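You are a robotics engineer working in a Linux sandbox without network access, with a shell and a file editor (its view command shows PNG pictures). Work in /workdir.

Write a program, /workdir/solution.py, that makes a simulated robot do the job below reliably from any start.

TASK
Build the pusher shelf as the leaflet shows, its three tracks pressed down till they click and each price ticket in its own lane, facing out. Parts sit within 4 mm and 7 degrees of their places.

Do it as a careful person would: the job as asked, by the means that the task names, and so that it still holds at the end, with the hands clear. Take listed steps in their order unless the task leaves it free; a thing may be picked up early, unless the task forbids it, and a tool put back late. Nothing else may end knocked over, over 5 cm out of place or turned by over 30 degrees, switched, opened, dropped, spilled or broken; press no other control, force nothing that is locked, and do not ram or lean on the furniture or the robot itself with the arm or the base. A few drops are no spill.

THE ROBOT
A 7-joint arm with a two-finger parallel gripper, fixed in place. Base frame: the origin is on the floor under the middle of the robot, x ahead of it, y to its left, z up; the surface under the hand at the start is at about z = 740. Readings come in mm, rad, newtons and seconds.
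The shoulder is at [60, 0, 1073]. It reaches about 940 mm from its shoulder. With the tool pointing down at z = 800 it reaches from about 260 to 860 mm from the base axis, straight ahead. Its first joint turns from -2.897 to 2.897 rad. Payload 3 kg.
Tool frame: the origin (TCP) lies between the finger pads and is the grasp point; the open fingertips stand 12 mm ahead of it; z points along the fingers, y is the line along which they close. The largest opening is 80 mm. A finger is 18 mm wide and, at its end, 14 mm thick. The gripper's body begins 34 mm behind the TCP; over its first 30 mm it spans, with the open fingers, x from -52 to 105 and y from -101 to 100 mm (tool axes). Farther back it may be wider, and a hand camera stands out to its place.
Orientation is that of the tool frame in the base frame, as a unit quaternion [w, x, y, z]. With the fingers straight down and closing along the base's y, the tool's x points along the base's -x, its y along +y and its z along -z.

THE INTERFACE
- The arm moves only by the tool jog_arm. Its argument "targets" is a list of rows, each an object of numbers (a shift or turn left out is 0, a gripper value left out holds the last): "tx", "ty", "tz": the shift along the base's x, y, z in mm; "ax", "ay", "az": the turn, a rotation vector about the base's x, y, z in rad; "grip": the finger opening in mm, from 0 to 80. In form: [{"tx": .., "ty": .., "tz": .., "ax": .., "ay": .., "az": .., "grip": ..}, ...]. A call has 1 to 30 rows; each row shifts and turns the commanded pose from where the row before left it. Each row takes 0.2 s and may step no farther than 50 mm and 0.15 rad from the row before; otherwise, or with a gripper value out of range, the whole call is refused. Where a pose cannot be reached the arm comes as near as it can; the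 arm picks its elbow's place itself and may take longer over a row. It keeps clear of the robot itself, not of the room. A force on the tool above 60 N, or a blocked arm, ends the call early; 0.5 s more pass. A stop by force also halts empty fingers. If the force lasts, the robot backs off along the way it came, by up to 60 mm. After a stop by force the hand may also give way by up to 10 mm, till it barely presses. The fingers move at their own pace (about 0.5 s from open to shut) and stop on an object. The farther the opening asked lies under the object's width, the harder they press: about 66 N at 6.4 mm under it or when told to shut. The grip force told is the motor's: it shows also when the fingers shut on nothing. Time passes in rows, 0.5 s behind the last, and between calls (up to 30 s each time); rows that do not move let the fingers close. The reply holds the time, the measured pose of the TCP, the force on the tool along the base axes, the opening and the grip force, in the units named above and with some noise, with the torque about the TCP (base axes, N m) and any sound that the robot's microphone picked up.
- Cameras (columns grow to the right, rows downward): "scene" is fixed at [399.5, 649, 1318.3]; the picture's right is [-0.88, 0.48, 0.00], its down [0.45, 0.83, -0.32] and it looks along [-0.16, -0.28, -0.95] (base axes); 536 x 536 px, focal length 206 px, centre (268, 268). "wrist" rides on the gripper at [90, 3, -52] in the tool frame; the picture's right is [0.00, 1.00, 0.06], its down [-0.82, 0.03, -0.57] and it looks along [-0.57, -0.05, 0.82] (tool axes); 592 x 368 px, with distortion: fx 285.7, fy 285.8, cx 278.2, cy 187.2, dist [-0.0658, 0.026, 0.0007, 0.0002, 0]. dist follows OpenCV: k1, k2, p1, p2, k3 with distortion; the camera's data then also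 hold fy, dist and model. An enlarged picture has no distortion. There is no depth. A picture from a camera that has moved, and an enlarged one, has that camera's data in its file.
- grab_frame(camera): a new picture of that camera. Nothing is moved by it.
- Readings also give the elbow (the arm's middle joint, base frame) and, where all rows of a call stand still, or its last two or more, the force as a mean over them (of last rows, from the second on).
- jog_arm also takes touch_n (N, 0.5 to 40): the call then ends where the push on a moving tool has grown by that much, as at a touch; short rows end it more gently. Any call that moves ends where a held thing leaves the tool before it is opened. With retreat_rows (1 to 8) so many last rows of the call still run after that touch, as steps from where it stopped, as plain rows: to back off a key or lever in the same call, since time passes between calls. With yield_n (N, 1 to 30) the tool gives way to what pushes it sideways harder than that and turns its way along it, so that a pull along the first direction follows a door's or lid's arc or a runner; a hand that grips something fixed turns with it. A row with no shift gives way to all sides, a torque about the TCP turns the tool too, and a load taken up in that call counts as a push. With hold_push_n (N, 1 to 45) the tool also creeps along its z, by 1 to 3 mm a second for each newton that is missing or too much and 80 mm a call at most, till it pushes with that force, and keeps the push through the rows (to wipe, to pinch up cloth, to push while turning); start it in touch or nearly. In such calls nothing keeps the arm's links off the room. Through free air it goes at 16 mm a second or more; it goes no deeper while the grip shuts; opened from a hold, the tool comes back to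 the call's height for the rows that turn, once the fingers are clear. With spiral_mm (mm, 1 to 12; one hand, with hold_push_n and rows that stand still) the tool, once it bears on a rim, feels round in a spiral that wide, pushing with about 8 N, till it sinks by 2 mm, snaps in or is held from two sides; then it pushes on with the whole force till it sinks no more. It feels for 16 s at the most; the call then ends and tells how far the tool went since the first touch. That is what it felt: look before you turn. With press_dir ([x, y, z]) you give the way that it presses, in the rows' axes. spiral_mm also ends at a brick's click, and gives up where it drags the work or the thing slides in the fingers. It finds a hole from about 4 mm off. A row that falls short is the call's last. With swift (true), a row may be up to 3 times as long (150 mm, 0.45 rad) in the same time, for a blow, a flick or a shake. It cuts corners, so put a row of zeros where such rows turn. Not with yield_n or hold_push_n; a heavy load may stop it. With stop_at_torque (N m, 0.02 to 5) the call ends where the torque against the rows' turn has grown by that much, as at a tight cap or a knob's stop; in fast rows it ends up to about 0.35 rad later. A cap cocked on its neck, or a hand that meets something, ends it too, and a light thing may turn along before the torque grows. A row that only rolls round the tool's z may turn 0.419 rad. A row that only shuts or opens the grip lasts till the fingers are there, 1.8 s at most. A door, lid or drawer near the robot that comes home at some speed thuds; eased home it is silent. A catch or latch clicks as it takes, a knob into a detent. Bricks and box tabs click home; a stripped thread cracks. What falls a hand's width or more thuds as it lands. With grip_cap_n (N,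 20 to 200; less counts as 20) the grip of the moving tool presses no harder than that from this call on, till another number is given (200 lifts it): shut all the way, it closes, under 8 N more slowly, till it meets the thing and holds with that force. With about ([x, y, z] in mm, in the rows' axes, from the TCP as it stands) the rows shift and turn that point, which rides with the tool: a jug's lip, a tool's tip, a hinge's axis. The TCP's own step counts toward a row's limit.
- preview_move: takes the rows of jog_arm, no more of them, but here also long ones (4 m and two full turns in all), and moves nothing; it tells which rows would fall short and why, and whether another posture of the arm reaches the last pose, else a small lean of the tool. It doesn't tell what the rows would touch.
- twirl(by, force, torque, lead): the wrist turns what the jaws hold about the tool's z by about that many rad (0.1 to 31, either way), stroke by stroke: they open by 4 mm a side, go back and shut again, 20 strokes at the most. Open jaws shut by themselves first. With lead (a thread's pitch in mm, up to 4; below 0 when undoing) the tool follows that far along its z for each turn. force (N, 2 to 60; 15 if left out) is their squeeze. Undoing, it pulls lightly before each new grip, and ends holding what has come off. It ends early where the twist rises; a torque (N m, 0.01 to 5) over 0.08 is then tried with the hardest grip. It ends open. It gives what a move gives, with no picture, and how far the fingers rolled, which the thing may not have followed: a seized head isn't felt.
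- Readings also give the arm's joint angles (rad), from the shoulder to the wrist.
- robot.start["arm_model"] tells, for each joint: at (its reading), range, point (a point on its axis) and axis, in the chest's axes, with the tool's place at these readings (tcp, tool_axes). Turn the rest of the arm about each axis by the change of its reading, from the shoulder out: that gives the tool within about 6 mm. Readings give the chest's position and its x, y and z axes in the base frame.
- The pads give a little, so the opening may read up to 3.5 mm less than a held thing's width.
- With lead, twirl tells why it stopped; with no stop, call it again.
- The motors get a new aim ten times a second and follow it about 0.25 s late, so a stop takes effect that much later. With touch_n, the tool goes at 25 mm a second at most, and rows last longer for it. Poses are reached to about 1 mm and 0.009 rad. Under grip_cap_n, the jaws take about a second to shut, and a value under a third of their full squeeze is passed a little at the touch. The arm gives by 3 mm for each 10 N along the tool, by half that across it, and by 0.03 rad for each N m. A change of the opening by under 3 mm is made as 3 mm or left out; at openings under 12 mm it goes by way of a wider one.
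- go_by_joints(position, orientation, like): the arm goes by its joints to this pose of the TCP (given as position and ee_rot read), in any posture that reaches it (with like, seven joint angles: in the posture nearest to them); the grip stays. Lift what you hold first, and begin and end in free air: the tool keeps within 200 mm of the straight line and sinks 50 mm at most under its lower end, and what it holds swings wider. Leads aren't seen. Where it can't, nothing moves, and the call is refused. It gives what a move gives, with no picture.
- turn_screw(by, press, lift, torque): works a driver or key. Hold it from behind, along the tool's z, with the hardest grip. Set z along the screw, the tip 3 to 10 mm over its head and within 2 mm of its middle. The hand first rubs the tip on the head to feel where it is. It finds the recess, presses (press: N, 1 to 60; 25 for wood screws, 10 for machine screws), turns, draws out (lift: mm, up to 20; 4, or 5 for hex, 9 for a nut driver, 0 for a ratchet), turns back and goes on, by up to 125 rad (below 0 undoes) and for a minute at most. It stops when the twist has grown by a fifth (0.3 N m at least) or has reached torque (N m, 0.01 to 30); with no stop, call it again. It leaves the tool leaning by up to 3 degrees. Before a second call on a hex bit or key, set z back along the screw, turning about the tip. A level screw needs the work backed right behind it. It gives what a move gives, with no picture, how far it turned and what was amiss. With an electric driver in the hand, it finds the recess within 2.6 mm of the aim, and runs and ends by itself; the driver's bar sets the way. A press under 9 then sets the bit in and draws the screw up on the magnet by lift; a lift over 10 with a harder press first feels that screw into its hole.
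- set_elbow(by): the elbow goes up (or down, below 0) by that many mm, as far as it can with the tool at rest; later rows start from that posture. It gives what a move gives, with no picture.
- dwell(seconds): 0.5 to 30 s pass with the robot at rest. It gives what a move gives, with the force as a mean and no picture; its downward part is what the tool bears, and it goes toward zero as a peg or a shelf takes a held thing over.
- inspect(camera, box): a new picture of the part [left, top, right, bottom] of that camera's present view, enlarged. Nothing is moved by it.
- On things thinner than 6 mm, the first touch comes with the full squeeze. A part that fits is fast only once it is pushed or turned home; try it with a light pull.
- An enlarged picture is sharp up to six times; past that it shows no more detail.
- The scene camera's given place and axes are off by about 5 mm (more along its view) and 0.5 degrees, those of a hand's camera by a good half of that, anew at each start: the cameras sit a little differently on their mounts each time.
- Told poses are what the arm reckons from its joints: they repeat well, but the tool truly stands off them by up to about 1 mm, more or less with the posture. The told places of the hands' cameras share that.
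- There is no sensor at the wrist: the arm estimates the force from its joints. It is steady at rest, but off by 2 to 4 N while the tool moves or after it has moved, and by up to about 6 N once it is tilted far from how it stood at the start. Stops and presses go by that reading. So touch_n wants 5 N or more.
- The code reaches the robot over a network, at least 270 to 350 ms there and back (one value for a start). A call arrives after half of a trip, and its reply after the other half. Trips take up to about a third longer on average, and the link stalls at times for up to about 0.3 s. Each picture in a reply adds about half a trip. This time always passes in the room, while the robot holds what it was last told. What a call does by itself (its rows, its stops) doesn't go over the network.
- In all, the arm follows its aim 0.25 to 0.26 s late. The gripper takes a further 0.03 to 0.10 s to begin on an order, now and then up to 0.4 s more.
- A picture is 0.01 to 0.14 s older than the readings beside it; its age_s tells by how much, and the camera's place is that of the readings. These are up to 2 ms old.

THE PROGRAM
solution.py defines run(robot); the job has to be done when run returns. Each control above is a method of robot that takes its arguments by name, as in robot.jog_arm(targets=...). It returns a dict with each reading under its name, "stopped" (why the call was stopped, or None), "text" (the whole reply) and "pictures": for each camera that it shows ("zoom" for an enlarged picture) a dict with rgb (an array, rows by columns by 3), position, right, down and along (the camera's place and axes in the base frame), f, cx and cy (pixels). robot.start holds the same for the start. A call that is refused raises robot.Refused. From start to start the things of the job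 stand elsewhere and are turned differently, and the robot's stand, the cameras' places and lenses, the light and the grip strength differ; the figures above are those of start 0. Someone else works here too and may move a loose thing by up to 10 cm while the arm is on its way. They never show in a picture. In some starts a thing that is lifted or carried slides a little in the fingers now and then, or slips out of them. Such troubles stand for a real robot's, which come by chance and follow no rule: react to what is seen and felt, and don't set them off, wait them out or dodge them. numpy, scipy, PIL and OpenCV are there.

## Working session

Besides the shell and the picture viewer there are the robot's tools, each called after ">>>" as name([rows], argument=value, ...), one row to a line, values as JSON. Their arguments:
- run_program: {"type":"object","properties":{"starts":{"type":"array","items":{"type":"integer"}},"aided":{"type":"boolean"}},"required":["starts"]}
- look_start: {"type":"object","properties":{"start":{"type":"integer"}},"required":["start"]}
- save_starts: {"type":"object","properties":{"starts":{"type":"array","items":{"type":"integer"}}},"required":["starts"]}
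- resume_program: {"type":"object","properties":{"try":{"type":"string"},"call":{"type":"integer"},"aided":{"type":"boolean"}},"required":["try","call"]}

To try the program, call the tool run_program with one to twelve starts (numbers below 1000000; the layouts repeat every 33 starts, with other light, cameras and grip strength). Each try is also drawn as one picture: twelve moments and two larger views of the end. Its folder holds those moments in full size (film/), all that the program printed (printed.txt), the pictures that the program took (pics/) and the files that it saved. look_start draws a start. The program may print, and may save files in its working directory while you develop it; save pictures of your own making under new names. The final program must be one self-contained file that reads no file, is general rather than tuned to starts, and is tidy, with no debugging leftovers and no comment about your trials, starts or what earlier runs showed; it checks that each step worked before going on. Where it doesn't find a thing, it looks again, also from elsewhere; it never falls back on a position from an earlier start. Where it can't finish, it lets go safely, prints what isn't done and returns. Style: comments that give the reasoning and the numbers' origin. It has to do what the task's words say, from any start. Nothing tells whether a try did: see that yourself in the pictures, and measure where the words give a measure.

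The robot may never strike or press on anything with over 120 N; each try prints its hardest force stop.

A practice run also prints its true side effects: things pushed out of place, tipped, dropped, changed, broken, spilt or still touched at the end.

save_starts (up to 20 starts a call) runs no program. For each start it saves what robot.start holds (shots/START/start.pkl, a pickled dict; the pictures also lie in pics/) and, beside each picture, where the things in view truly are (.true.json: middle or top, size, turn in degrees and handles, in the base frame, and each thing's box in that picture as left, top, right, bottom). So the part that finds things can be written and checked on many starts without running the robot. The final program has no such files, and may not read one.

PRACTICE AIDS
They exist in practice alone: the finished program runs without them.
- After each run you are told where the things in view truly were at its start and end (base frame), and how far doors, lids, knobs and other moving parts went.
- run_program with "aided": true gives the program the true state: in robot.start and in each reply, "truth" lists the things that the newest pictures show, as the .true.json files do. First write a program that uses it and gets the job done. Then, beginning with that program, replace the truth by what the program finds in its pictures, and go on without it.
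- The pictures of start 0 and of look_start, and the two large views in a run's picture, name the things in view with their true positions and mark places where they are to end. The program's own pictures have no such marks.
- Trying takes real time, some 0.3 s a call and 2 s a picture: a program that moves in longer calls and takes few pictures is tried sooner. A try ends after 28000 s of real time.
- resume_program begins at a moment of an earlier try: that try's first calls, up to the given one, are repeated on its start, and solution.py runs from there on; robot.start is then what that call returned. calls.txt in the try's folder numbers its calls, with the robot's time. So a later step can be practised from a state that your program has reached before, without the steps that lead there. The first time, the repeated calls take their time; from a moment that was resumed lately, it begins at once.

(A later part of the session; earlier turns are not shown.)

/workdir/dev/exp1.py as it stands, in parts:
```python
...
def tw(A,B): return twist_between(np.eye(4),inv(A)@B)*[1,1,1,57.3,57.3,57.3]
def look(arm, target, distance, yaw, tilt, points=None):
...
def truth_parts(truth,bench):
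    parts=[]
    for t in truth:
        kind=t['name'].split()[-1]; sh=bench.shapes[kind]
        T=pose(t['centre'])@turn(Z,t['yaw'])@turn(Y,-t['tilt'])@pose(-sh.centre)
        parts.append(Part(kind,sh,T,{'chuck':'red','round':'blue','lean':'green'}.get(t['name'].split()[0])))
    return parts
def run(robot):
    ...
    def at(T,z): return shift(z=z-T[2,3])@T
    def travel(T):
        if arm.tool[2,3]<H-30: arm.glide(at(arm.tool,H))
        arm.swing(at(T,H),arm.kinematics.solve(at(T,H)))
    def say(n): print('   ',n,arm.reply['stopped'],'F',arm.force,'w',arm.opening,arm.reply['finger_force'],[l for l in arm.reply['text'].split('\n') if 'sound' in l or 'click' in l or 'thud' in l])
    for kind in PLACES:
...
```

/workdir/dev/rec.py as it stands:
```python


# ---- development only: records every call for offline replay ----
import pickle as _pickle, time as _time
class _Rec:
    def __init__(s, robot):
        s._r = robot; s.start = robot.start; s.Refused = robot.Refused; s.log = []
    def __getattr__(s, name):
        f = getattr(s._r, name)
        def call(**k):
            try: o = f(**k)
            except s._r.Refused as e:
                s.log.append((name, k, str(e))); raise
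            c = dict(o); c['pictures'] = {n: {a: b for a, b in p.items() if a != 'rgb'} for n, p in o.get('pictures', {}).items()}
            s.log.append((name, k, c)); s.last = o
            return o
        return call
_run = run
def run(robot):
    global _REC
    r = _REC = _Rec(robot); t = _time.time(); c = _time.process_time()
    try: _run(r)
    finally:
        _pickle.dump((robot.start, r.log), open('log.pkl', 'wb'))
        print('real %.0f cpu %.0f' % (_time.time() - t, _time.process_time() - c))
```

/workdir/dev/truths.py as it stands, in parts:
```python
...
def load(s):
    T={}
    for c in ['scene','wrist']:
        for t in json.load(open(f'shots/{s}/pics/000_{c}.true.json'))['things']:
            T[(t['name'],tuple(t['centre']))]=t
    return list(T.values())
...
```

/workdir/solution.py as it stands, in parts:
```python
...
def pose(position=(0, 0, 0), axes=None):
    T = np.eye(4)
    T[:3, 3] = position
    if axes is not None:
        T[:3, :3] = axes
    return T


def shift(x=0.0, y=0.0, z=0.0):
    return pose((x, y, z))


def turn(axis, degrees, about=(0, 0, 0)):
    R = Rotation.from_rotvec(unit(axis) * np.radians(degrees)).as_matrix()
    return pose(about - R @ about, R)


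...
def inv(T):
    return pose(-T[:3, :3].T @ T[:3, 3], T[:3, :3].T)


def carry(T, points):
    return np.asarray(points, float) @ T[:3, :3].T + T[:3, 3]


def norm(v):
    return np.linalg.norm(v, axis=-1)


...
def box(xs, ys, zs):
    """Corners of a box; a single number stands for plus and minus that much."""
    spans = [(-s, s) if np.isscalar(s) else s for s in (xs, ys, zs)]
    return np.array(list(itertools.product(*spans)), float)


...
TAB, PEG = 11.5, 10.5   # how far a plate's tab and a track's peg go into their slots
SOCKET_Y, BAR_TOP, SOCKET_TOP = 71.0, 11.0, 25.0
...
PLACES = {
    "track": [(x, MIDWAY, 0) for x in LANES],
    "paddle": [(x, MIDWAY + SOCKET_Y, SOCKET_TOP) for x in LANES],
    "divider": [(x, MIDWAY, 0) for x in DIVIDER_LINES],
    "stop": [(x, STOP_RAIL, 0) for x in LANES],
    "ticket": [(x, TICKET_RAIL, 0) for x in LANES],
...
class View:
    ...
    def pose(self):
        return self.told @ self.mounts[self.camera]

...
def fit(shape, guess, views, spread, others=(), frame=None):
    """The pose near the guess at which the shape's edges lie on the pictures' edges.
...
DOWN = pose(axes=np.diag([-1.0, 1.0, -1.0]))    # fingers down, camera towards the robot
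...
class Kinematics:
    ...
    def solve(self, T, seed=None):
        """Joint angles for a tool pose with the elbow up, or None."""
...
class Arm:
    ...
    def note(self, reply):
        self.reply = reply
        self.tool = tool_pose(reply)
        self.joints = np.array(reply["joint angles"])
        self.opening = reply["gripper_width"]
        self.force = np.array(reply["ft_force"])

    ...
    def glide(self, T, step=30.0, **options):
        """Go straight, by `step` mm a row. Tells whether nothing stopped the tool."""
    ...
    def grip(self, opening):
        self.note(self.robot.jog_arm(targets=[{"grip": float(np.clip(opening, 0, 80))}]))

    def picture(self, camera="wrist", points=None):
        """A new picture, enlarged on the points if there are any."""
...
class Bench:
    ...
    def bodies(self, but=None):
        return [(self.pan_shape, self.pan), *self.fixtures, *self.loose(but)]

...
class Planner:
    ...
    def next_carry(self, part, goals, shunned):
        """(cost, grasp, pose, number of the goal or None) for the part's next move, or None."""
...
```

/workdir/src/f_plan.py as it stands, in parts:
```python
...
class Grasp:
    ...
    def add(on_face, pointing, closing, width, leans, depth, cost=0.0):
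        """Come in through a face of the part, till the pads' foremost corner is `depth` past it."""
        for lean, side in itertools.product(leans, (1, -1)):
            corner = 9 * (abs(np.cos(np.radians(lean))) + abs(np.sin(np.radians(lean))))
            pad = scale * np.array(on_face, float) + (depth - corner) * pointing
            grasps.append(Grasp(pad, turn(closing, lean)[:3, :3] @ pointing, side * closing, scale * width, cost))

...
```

```bash
cd /workdir && ls runs/009_start1 runs/009_start1/pics | head -100; grep -il "click" runs/009_start1/* ; python -c "
import pickle
s,l=pickle.load(open('runs/009_start1/log.pkl','rb'))
ks=set()
for n,k,o in l:
    if not isinstance(o,str): ks|=set(o)
print(ks)
seen=set()
for i,(n,k,o) in enumerate(l):
    t=o if isinstance(o,str) else o['text']
    for line in t.split('\n'):
        key=line.split(':')[0][:14]
        if key not in seen: seen.add(key); print(i,line[:200])
"; sed -n 1,20p runs/009_start1/calls.txt
```

```text
runs/009_start1:
calls.txt
film
film.png
log.pkl
pics
printed.txt
solution.py

runs/009_start1/pics:
000_scene.json
000_scene.png
000_wrist.json
000_wrist.png
003_zoom.json
003_zoom.png
005_zoom.json
005_zoom.png
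008_zoom.json
008_zoom.png
010_zoom.json
010_zoom.png
013_zoom.json
013_zoom.png
015_zoom.json
015_zoom.png
022_zoom.json
022_zoom.png
033_zoom.json
033_zoom.png
040_zoom.json
040_zoom.png
046_zoom.json
046_zoom.png
058_zoom.json
058_zoom.png
065_zoom.json
065_zoom.png
082_zoom.json
082_zoom.png
093_zoom.json
093_zoom.png
099_zoom.json
099_zoom.png
115_zoom.json
115_zoom.png
126_zoom.json
126_zoom.png
131_zoom.json
131_zoom.png
146_zoom.json
146_zoom.png
157_zoom.json
157_zoom.png
162_zoom.json
162_zoom.png
168_zoom.json
168_zoom.png
178_zoom.json
178_zoom.png
183_zoom.json
183_zoom.png
189_zoom.json
189_zoom.png
199_zoom.json
199_zoom.png
204_zoom.json
204_zoom.png
210_zoom.json
210_zoom.png
220_zoom.json
220_zoom.png
225_zoom.json
225_zoom.png
231_zoom.json
231_zoom.png
241_zoom.json
241_zoom.png
246_zoom.json
246_zoom.png
251_zoom.json
251_zoom.png
261_zoom.json
261_zoom.png
267_zoom.json
267_zoom.png
272_zoom.json
272_zoom.png
282_zoom.json
282_zoom.png
287_zoom.json
287_zoom.png
292_zoom.json
292_zoom.png
302_zoom.json
302_zoom.png
307_zoom.json
307_zoom.png
313_zoom.json
313_zoom.png
runs/009_start1/solution.py
{'gripper_width', 'stopped in row 7', '4.31 times; it has an f, cx and cy of its own', '1.21 times; it has an f, cx and cy of its own', '0.99 times; it has an f, cx and cy of its own', 'pictures', '1.66 times; it has an f, cx and cy of its own', 'stopped in row 12', 'stopped in row 9', 'joint angles', 'chest axes', 'position', 'truth', 'finger_force', 'stopped in row 13', 'chest position', '1.83 times; it has an f, cx and cy of its own', 'mean force', '1.06 times; it has an f, cx and cy of its own', 'ee_rot', '1.78 times; it has an f, cx and cy of its own', '4.37 times; it has an f, cx and cy of its own', 'stopped in row 11', '2.94 times; it has an f, cx and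 cy of its own', '4.88 times; it has an f, cx and cy of its own', 'time', '1.43 times; it has an f, cx and cy of its own', 'stopped in row 10', 'elbow', 'wrist_torque', '1.00 times; it has an f, cx and cy of its own', 'stopped in row 8', '1.13 times; it has an f, cx and cy of its own', 'heard', 'stopped', "joints allow a turn about the tool's z of", '2.76 times; it has an f, cx and cy of its own', '1.70 times; it has an f, cx and cy of its own', 'stopped in row 4', 'text', '1.47 times; it has an f, cx and cy of its own', '4.84 times; it has an f, cx and cy of its own', '1.12 times; it has an f, cx and cy of its own', '1.22 times; it has an f, cx and cy of its own', 'ft_force', 'stopped in row 6'}
0 time: 5.2
0 position: [650.4, 117.2, 1151.3]
0 ee_rot: [-0.173, -0.095, 0.98, -0.016]
0 ft_force: [-0.1, 0.3, 0.4]
0 wrist_torque: [-0.08, -0.07, 0.1]
0 gripper_width: 80.1
0 finger_force: 0.0
0 joint angles: [0.185, 0.403, 0.014, 1.265, -0.002, 1.822, 0.005]
0 elbow: [256.0, 37.9, 1331.0]
0 chest position: [-0.0, -0.1, 1072.9]
0 chest axes: [[1.0, 0.0, 0.0], [0.0, 1.0, 0.0], [0.0, 0.0, 1.0]]
1 1.83 times; it has an f, cx and cy of its own
3 1.22 times; it has an f, cx and cy of its own
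5 1.12 times; it has an f, cx and cy of its own
7 1.21 times; it has an f, cx and cy of its own
9 1.47 times; it has an f, cx and cy of its own
11 1.43 times; it has an f, cx and cy of its own
12 joints allow a turn about the tool's z of: [3.665, -2.618]
14 mean force: [1.12, -1.01, 0.56]
16 1.13 times; it has an f, cx and cy of its own
25 0.99 times; it has an f, cx and cy of its own
35 1.66 times; it has an f, cx and cy of its own
46 stopped in row 6: the force on the tool changed by as much as was asked; the commanded pose now lies on the row's line, as far along as the tool got
54 heard: snap
62 1.70 times; it has an f, cx and cy of its own
89 1.78 times; it has an f, cx and cy of its own
116 4.31 times; it has an f, cx and cy of its own
135 4.37 times; it has an f, cx and cy of its own
173 1.06 times; it has an f, cx and cy of its own
249 2.76 times; it has an f, cx and cy of its own
268 2.94 times; it has an f, cx and cy of its own
306 4.84 times; it has an f, cx and cy of its own
325 4.88 times; it has an f, cx and cy of its own
340 1.00 times; it has an f, cx and cy of its own
1 5.2 s go_by_joints
2 5.6 s inspect
3 9.0 s go_by_joints
4 9.3 s inspect
5 12.7 s go_by_joints
6 13.0 s inspect
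7 15.9 s go_by_joints
8 16.3 s inspect
9 22.5 s go_by_joints
10 22.8 s inspect
11 25.7 s go_by_joints
12 26.0 s inspect
13 32.0 s jog_arm
14 35.6 s go_by_joints
15 37.0 s jog_arm
16 39.0 s jog_arm
17 39.3 s inspect
18 40.7 s jog_arm
19 43.0 s jog_arm
20 44.2 s jog_armgrep: runs/009_start1/film: Is a directory
grep: runs/009_start1/pics: Is a directory
```

View /workdir/runs/009_start1/film.png

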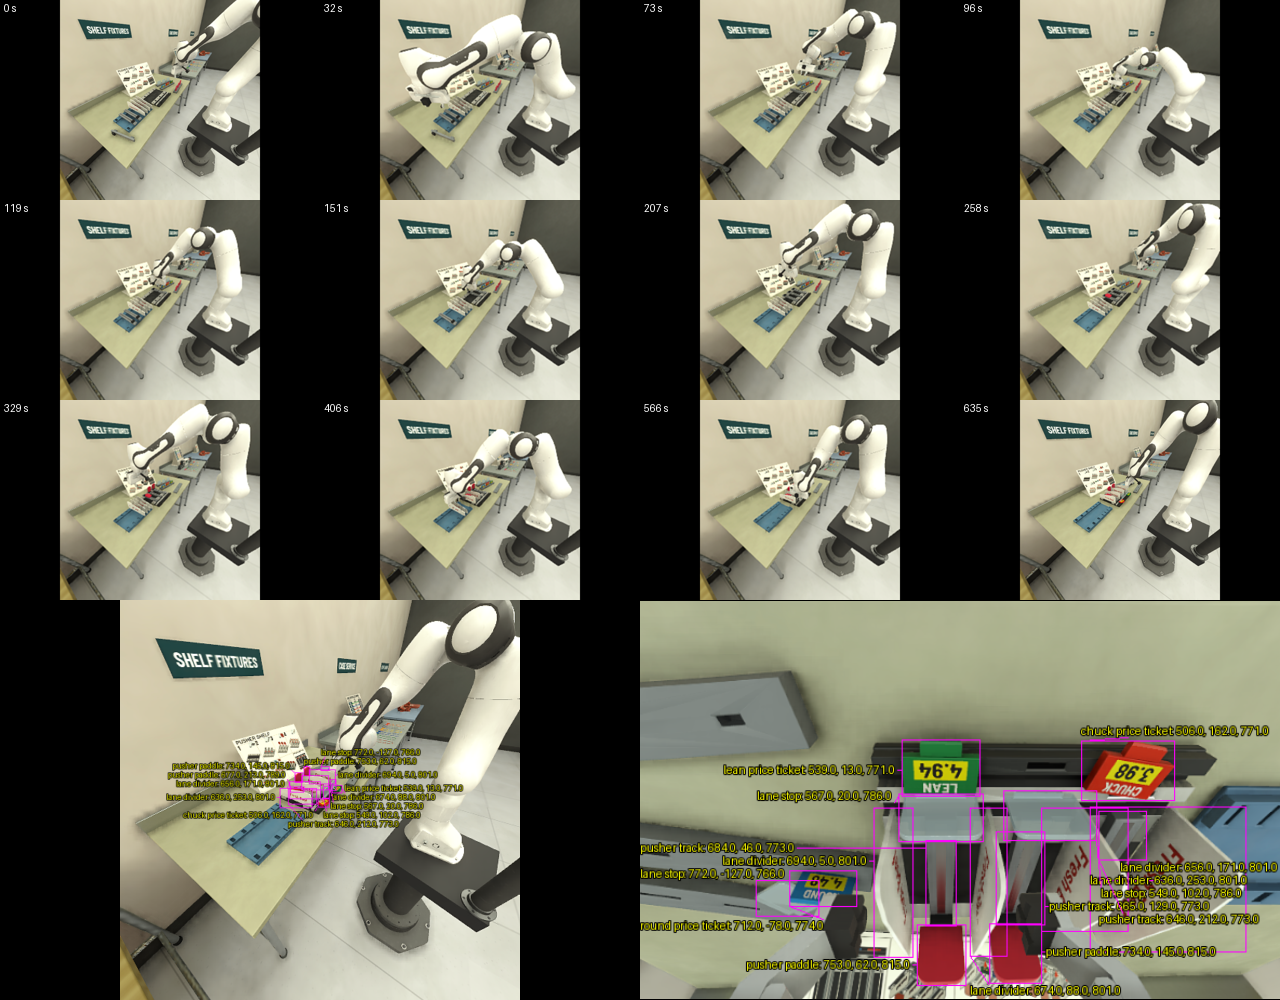

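```bash
cd /workdir && python -c "
import pickle,numpy as np
s,l=pickle.load(open('runs/009_start1/log.pkl','rb'))
for i,(n,k,o) in enumerate(l):
    if isinstance(o,str): print(i,n,o); continue
    if 'heard' in o: print(i,n,k.get('touch_n'),o['heard'])
for i in list(range(44,60))+list(range(284,341)):
    n,k,o=l[i]
    if n=='inspect': 
        print(i,'inspect',[(t['name'],t['centre'],t['yaw'],t['tilt']) for t in o['truth'] if i>280 and (('stop' in t['name'] and i<304 and t['centre'][0]>600) or ('chuck' in t['name'] and 304<i<323) or ('lean' in t['name'] and i>323))]); continue
    print(i,n,o['time'],o['position'],o['ft_force'],o['gripper_width'],o['finger_force'],k.get('touch_n'),len(k.get('targets',[])),(o['stopped'] or '')[:60],o.get('heard',''))
"
```

```text
54 jog_arm 10 snap
82 jog_arm 20 snap
109 jog_arm 20 snap
292 jog_arm None thud
44 inspect []
45 jog_arm 95.9 [753.6, 63.1, 806.3] [-0.7, -1.5, 1.2] 19.6 31.5 None 1  
46 jog_arm 97.9 [754.0, 63.1, 805.1] [-1.1, -1.4, 2.1] 19.6 31.9 10 12 stopped in row 6: the force on the tool changed by as much a 
47 jog_arm 99.2 [753.1, 63.9, 805.0] [-0.6, -1.4, 1.3] 28.6 0.1 None 1  
48 jog_arm 101.0 [753.0, 63.2, 894.6] [0.9, -2.0, -0.6] 28.6 0.0 None 5  
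49 inspect []
50 jog_arm 103.1 [753.2, 63.2, 998.2] [-0.8, -2.4, 1.3] 28.6 0.0 None 4  
51 go_by_joints 105.2 [681.5, 48.7, 998.7] [-0.4, -0.7, -0.1] 28.6 0.1 None 0  
52 jog_arm 106.4 [681.6, 48.7, 998.8] [-0.5, -0.6, -0.1] 0.0 25.0 None 1  
53 jog_arm 108.6 [682.0, 48.4, 801.9] [-0.3, 0.2, 0.5] 0.0 25.1 None 7  
54 jog_arm 112.0 [681.4, 48.5, 789.3] [0.2, -0.2, 1.5] 0.0 25.3 10 20 stopped in row 13: the force on the tool changed by as much  snap
55 jog_arm 114.3 [681.4, 48.5, 789.3] [-0.8, -0.7, 3.0] 0.0 25.2 20 11 stopped in row 7: the force on the tool changed by as much a 
56 jog_arm 117.5 [680.9, 48.5, 789.2] [-3.4, -1.1, 6.0] 0.0 25.6 35 11 stopped in row 11: the force on the tool changed by as much  
57 jog_arm 118.8 [681.2, 48.7, 846.9] [0.9, -0.5, 1.1] 0.0 25.0 None 2  
58 jog_arm 121.0 [681.1, 48.2, 998.2] [0.0, -0.3, -0.4] 0.0 24.8 None 6  
59 go_by_joints 125.2 [503.1, 464.7, 998.4] [0.5, -1.0, 1.0] 0.0 24.8 None 0  
284 go_by_joints 542.6 [817.9, -104.5, 998.6] [-0.6, 0.1, 0.2] 14.3 0.1 None 0  
285 jog_arm 543.6 [817.9, -104.4, 998.6] [-0.6, 0.2, 0.2] 14.3 0.0 None 1  
286 jog_arm 545.4 [818.0, -105.8, 874.4] [-1.5, -0.9, 0.7] 14.3 0.0 None 5  
287 inspect [('lane stop', [818.0, -105.0, 782.0], -96.0, 0)]
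288 jog_arm 547.2 [816.7, -107.8, 843.5] [-0.8, 0.7, 1.2] 14.3 0.1 None 2  
289 jog_arm 549.4 [816.6, -107.1, 808.1] [-1.0, -0.2, 0.7] 14.3 0.0 10 7  
290 jog_arm 550.6 [816.7, -106.7, 808.9] [-0.8, -0.1, 1.5] 4.4 31.6 None 1  
291 jog_arm 552.6 [817.3, -106.8, 828.7] [0.1, -0.5, -0.8] 4.4 32.1 None 6  
292 jog_arm 554.7 [816.5, -106.8, 997.8] [0.4, 0.8, 0.4] 0.0 23.8 None 6 stopped in row 6: the held thing left the tool; the commande thud
293 go_by_joints 557.8 [528.9, 186.5, 998.7] [0.0, -0.5, 0.1] 0.0 23.7 None 0  
294 jog_arm 559.6 [530.4, 185.6, 861.0] [-1.0, -0.6, 1.7] 0.0 24.2 None 5  
295 jog_arm 561.4 [528.5, 186.4, 827.5] [-0.8, -0.4, 1.6] 0.0 23.6 None 5  
296 inspect [('lane stop', [772.0, -127.0, 766.0], -42.0, 90)]
297 jog_arm 562.9 [528.7, 186.6, 825.7] [-0.4, -0.2, 0.8] 0.0 23.7 None 1  
298 jog_arm 566.2 [528.7, 186.4, 807.4] [-0.3, -0.4, 1.7] 0.0 23.7 10 12  
299 jog_arm 567.2 [528.8, 186.4, 807.5] [0.1, 0.2, 1.8] 13.9 0.0 None 1  
300 jog_arm 569.0 [528.8, 185.8, 897.1] [0.1, 1.0, 0.5] 13.9 0.2 None 5  
301 inspect [('lane stop', [772.0, -127.0, 766.0], -42.0, 90)]
302 jog_arm 571.2 [529.0, 186.4, 999.4] [0.2, -0.4, -1.0] 13.9 0.2 None 4  
303 go_by_joints 573.9 [711.3, -167.4, 999.0] [-0.5, 0.2, 0.4] 13.9 0.0 None 0  
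304 jog_arm 575.1 [711.4, -167.0, 999.1] [-0.6, 0.2, 0.4] 66.5 0.0 None 1  
305 jog_arm 576.9 [711.6, -166.9, 856.3] [-1.2, -0.4, 0.5] 66.5 0.1 None 5  
306 inspect [('chuck price ticket', [712.0, -167.0, 774.0], -90.0, 0)]
307 jog_arm 578.6 [707.2, -165.5, 824.5] [0.2, -0.9, 0.7] 66.5 0.0 None 2  
308 jog_arm 580.8 [707.8, -165.8, 789.9] [0.1, -0.2, 2.1] 66.5 0.0 10 7  
309 jog_arm 582.5 [708.2, -165.7, 790.0] [0.3, -0.2, 1.5] 58.0 32.6 None 1  
310 jog_arm 584.6 [708.3, -165.9, 809.5] [-0.7, -0.3, 0.0] 58.3 32.0 None 6  
311 jog_arm 586.8 [707.7, -165.2, 998.1] [0.3, -0.3, -1.1] 58.1 32.0 None 7  
312 go_by_joints 589.7 [501.5, 177.8, 999.0] [0.4, -1.0, 0.6] 58.1 32.4 None 0  
313 jog_arm 591.9 [501.3, 178.7, 841.0] [0.3, -0.6, 0.9] 58.1 32.4 None 6  
314 jog_arm 593.3 [501.4, 178.5, 813.6] [-0.5, -0.2, 1.8] 5.8 0.0 None 4 stopped in row 4: the held thing left the tool; the commande 
315 inspect [('chuck price ticket', [500.0, 182.0, 771.0], -87.0, 90)]
316 jog_arm 594.8 [500.1, 179.3, 804.2] [0.2, -0.8, 1.5] 0.0 23.5 None 1  
317 jog_arm 598.2 [500.2, 179.2, 787.2] [-0.3, -0.5, 3.1] 0.0 23.4 10 12  
318 jog_arm 599.6 [500.0, 179.7, 787.0] [-0.3, 0.0, 2.8] 64.9 0.0 None 1  
319 jog_arm 601.4 [499.7, 179.0, 875.6] [0.0, -0.5, -0.5] 64.9 0.1 None 5  
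320 inspect [('chuck price ticket', [506.0, 162.0, 771.0], -86.0, 90)]
321 jog_arm 604.2 [499.8, 179.1, 999.3] [0.6, -1.0, 1.1] 64.9 0.0 None 5  
322 go_by_joints 607.3 [712.0, -255.0, 999.8] [0.1, -0.2, 0.5] 64.9 0.1 None 0  
323 jog_arm 609.1 [711.2, -255.9, 998.4] [0.4, 0.1, 0.8] 64.9 0.0 None 1  
324 jog_arm 610.9 [711.7, -256.6, 856.6] [-0.5, 0.6, 0.4] 64.9 0.1 None 5  
325 inspect [('lean price ticket', [712.0, -256.0, 774.0], -90.0, 0)]
326 jog_arm 612.6 [711.0, -254.5, 825.1] [0.3, 0.2, 2.0] 64.9 0.0 None 2  
327 jog_arm 614.8 [711.0, -255.6, 789.7] [-0.6, -0.6, 1.2] 64.9 0.1 10 7  
328 jog_arm 616.5 [710.9, -255.5, 789.7] [-0.7, -0.5, 1.1] 58.7 31.6 None 1  
329 jog_arm 618.6 [710.4, -255.5, 809.3] [-0.5, -0.7, 0.0] 58.7 32.4 None 6  
330 jog_arm 620.8 [710.1, -255.1, 998.5] [0.1, -0.5, 0.8] 58.7 31.8 None 7  
331 go_by_joints 623.1 [536.8, 13.3, 998.9] [0.8, -1.3, 0.4] 58.7 31.7 None 0  
332 jog_arm 625.2 [537.5, 12.9, 841.1] [0.0, -0.7, 0.8] 58.7 32.1 None 6  
333 jog_arm 627.0 [536.5, 13.1, 809.2] [0.3, -0.8, 1.2] 58.7 32.0 None 5  
334 inspect [('lean price ticket', [537.0, 13.0, 793.0], -76.0, 0)]
335 jog_arm 628.5 [533.8, 13.3, 808.8] [0.6, -0.8, 1.1] 58.7 32.1 None 1  
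336 jog_arm 630.7 [534.7, 13.0, 805.4] [-0.5, -0.5, 1.7] 58.7 31.8 10 12 stopped in row 7: the force on the tool changed by as much a 
337 jog_arm 632.0 [534.7, 13.0, 805.4] [-1.3, -0.2, 1.1] 64.8 0.0 None 1  
338 jog_arm 633.8 [533.9, 13.3, 895.3] [-0.9, -0.8, -0.3] 64.8 0.1 None 5  
339 inspect [('lean price ticket', [539.0, 13.0, 771.0], -78.0, 90)]
340 inspect [('lean price ticket', [539.0, 13.0, 771.0], -78.0, 90)]
```

```bash
cd /workdir && python - <<'E'
s=open('dev/exp1.py').read()
head=s[:s.index("    def say(n)")]
body='''    def now(part):
        c=[p for p in truth_parts(robot.last['truth'],bench) if p.kind==part.kind and p.colour==part.colour]
        return min(c,key=lambda p:norm(p.centre-part.centre)) if c else None
    class Lost(Exception): pass
    def chk(w,n):
        if arm.opening<w-3.5 or 'left the tool' in (arm.reply['stopped'] or ''): raise Lost(n)
    notes=[]; ev=[]
    for kind in PLACES:
        free=list(range(len(PLACES[kind])))
        for part in sorted([p for p in bench.parts if p.kind==kind],key=lambda p:p.pose[2,2]):
          try:
            for leg in range(3):
                N=dict(kind=kind,i0=len(robot.log)); notes.append(N)
                r=part.shape.radius
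                vs=[look(arm,part.centre,300,y,t,part.centre+box(r,r,10)) for y,t in ((0,0),(80,10))]; vs=[v for v in vs if v]
                t=now(part)
                if t and norm(t.centre-part.centre)>12:
                    ev.append(f'{part} moved {t.centre-part.centre} at {len(robot.log)}'); part.pose=t.pose
                    vs=[look(arm,part.centre,300,y,t,part.centre+box(r,r,10)) for y,t in ((0,0),(80,10))]; vs=[v for v in vs if v]
                fs=[fit(part.shape,part.pose@turn(Y,a,part.shape.centre)@turn(Z,b,part.shape.centre),vs,(4,4,2,3,3,3),bench.bodies(part)) for a in ((0,180) if part.pose[2,2]<.5 else (0,)) for b in ((0,180) if part.pose[2,2]<.5 else (0,))]
                f=max(fs,key=lambda f:f.quality); part.pose=f.pose; N.update(pick=f.pose,q=f.quality)
                idx=free if kind!='ticket' else [['red','blue','green'].index(part.colour)]
                plan=pl.next_carry(part,[(bench.pan@pose(scale*np.array(PLACES[kind][i])),0) for i in idx],[])
                if not plan: ev.append(f'no plan {part}'); break
                cost,g,dest,gi=plan; tool=part.pose@g.pose; N.update(g=g.pose,w=g.width,dest=dest,gi=gi)
                travel(tool); arm.grip(max(14,g.width+8)); arm.glide(shift(z=35)@tool); arm.glide(tool,5,touch_n=10); arm.grip(0)
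                held=inv(arm.tool)@part.pose; N.update(held=held,i1=len(robot.log)); chk(g.width,'grip'); arm.picture()
                arm.glide(shift(z=20)@arm.tool,4); chk(g.width,'lift')
                arm.glide(at(arm.tool,H)); chk(g.width,'up')
                travel(dest@inv(held)); chk(g.width,'swing'); aim=dest@inv(held)
                arm.glide(shift(z=50)@aim); chk(g.width,'down'); arm.glide(shift(z=scale*TAB+7)@aim,8); chk(g.width,'down2')
                N.update(i2=len(robot.log)); arm.picture(); arm.picture('scene',carry(dest,part.shape.centre)+box(r,r,r))
                arm.glide(shift(z=scale*TAB+3)@aim); chk(g.width,'down3')
                arm.glide(shift(z=-3)@aim,1.5,touch_n=10); z=[tw(dest,arm.tool@held)[2]]
                if gi is not None:
                    if z[0]>3: arm.glide(shift(z=-5)@aim,1.5,touch_n=18); z.append(tw(dest,arm.tool@held)[2])
                    if z[-1]>5:
                        arm.note(robot.jog_arm(targets=[{}]*5,hold_push_n=15,spiral_mm=5,press_dir=[0,0,-1])); z.append(tw(dest,arm.tool@held)[2]); ev.append(f'{part} spiral {tw(dest,arm.tool@held)[:3]} {arm.reply["stopped"]}')
                print(part,int(g.width),np.array(z)); N.update(i3=len(robot.log),z=z)
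                arm.grip(max(14,g.width+7)); arm.glide(shift(z=90)@arm.tool,20)
                N.update(i4=len(robot.log)); arm.picture(); part.pose=dest
                if gi is not None:
                    free.remove(idx[gi])
                    if kind=='track':
                        T=dest@shift(z=scale*BAR_TOP+12)@DOWN
                        if arm.kinematics.solve(T) is None: T=T@turn(Z,180)
                        travel(T); arm.grip(0); arm.glide(shift(z=15)@T)
                        for n in (6,12,20,30,40):
                            arm.glide(shift(z=-18)@T,1.5,touch_n=n)
                            if 'heard' in arm.reply: break
                        ev.append(f'press {n} {arm.reply.get("heard")}')
                        arm.glide(shift(z=60)@T)
                    break
          except Lost as e:
            ev.append(f'{part} LOST {e} at {len(robot.log)}'); bench.parts.remove(part)
            c=arm.tool[:3,3].copy(); c[2]=bench.table; arm.glide(at(arm.tool,H)); arm.grip(80); N.update(lost=len(robot.log))
            for y,t in ((0,0),(0,35),(80,0),(-80,0)): look(arm,c,380,y,t,c+box(160,160,10))
          except Exception as e: ev.append(f'{part} {e!r}'[:150])
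    arm.picture('scene')
    _pickle.dump((notes,arm.mounts,pan,scale),open('notes.pkl','wb'))
    print(' '*1500); print('\\n'.join(ev))
'''
open('dev/exp2.py','w').write(head+body)
E
cat src/[a-f]_*.py dev/exp2.py dev/rec.py > solution.py
```

```text
(no output)
```

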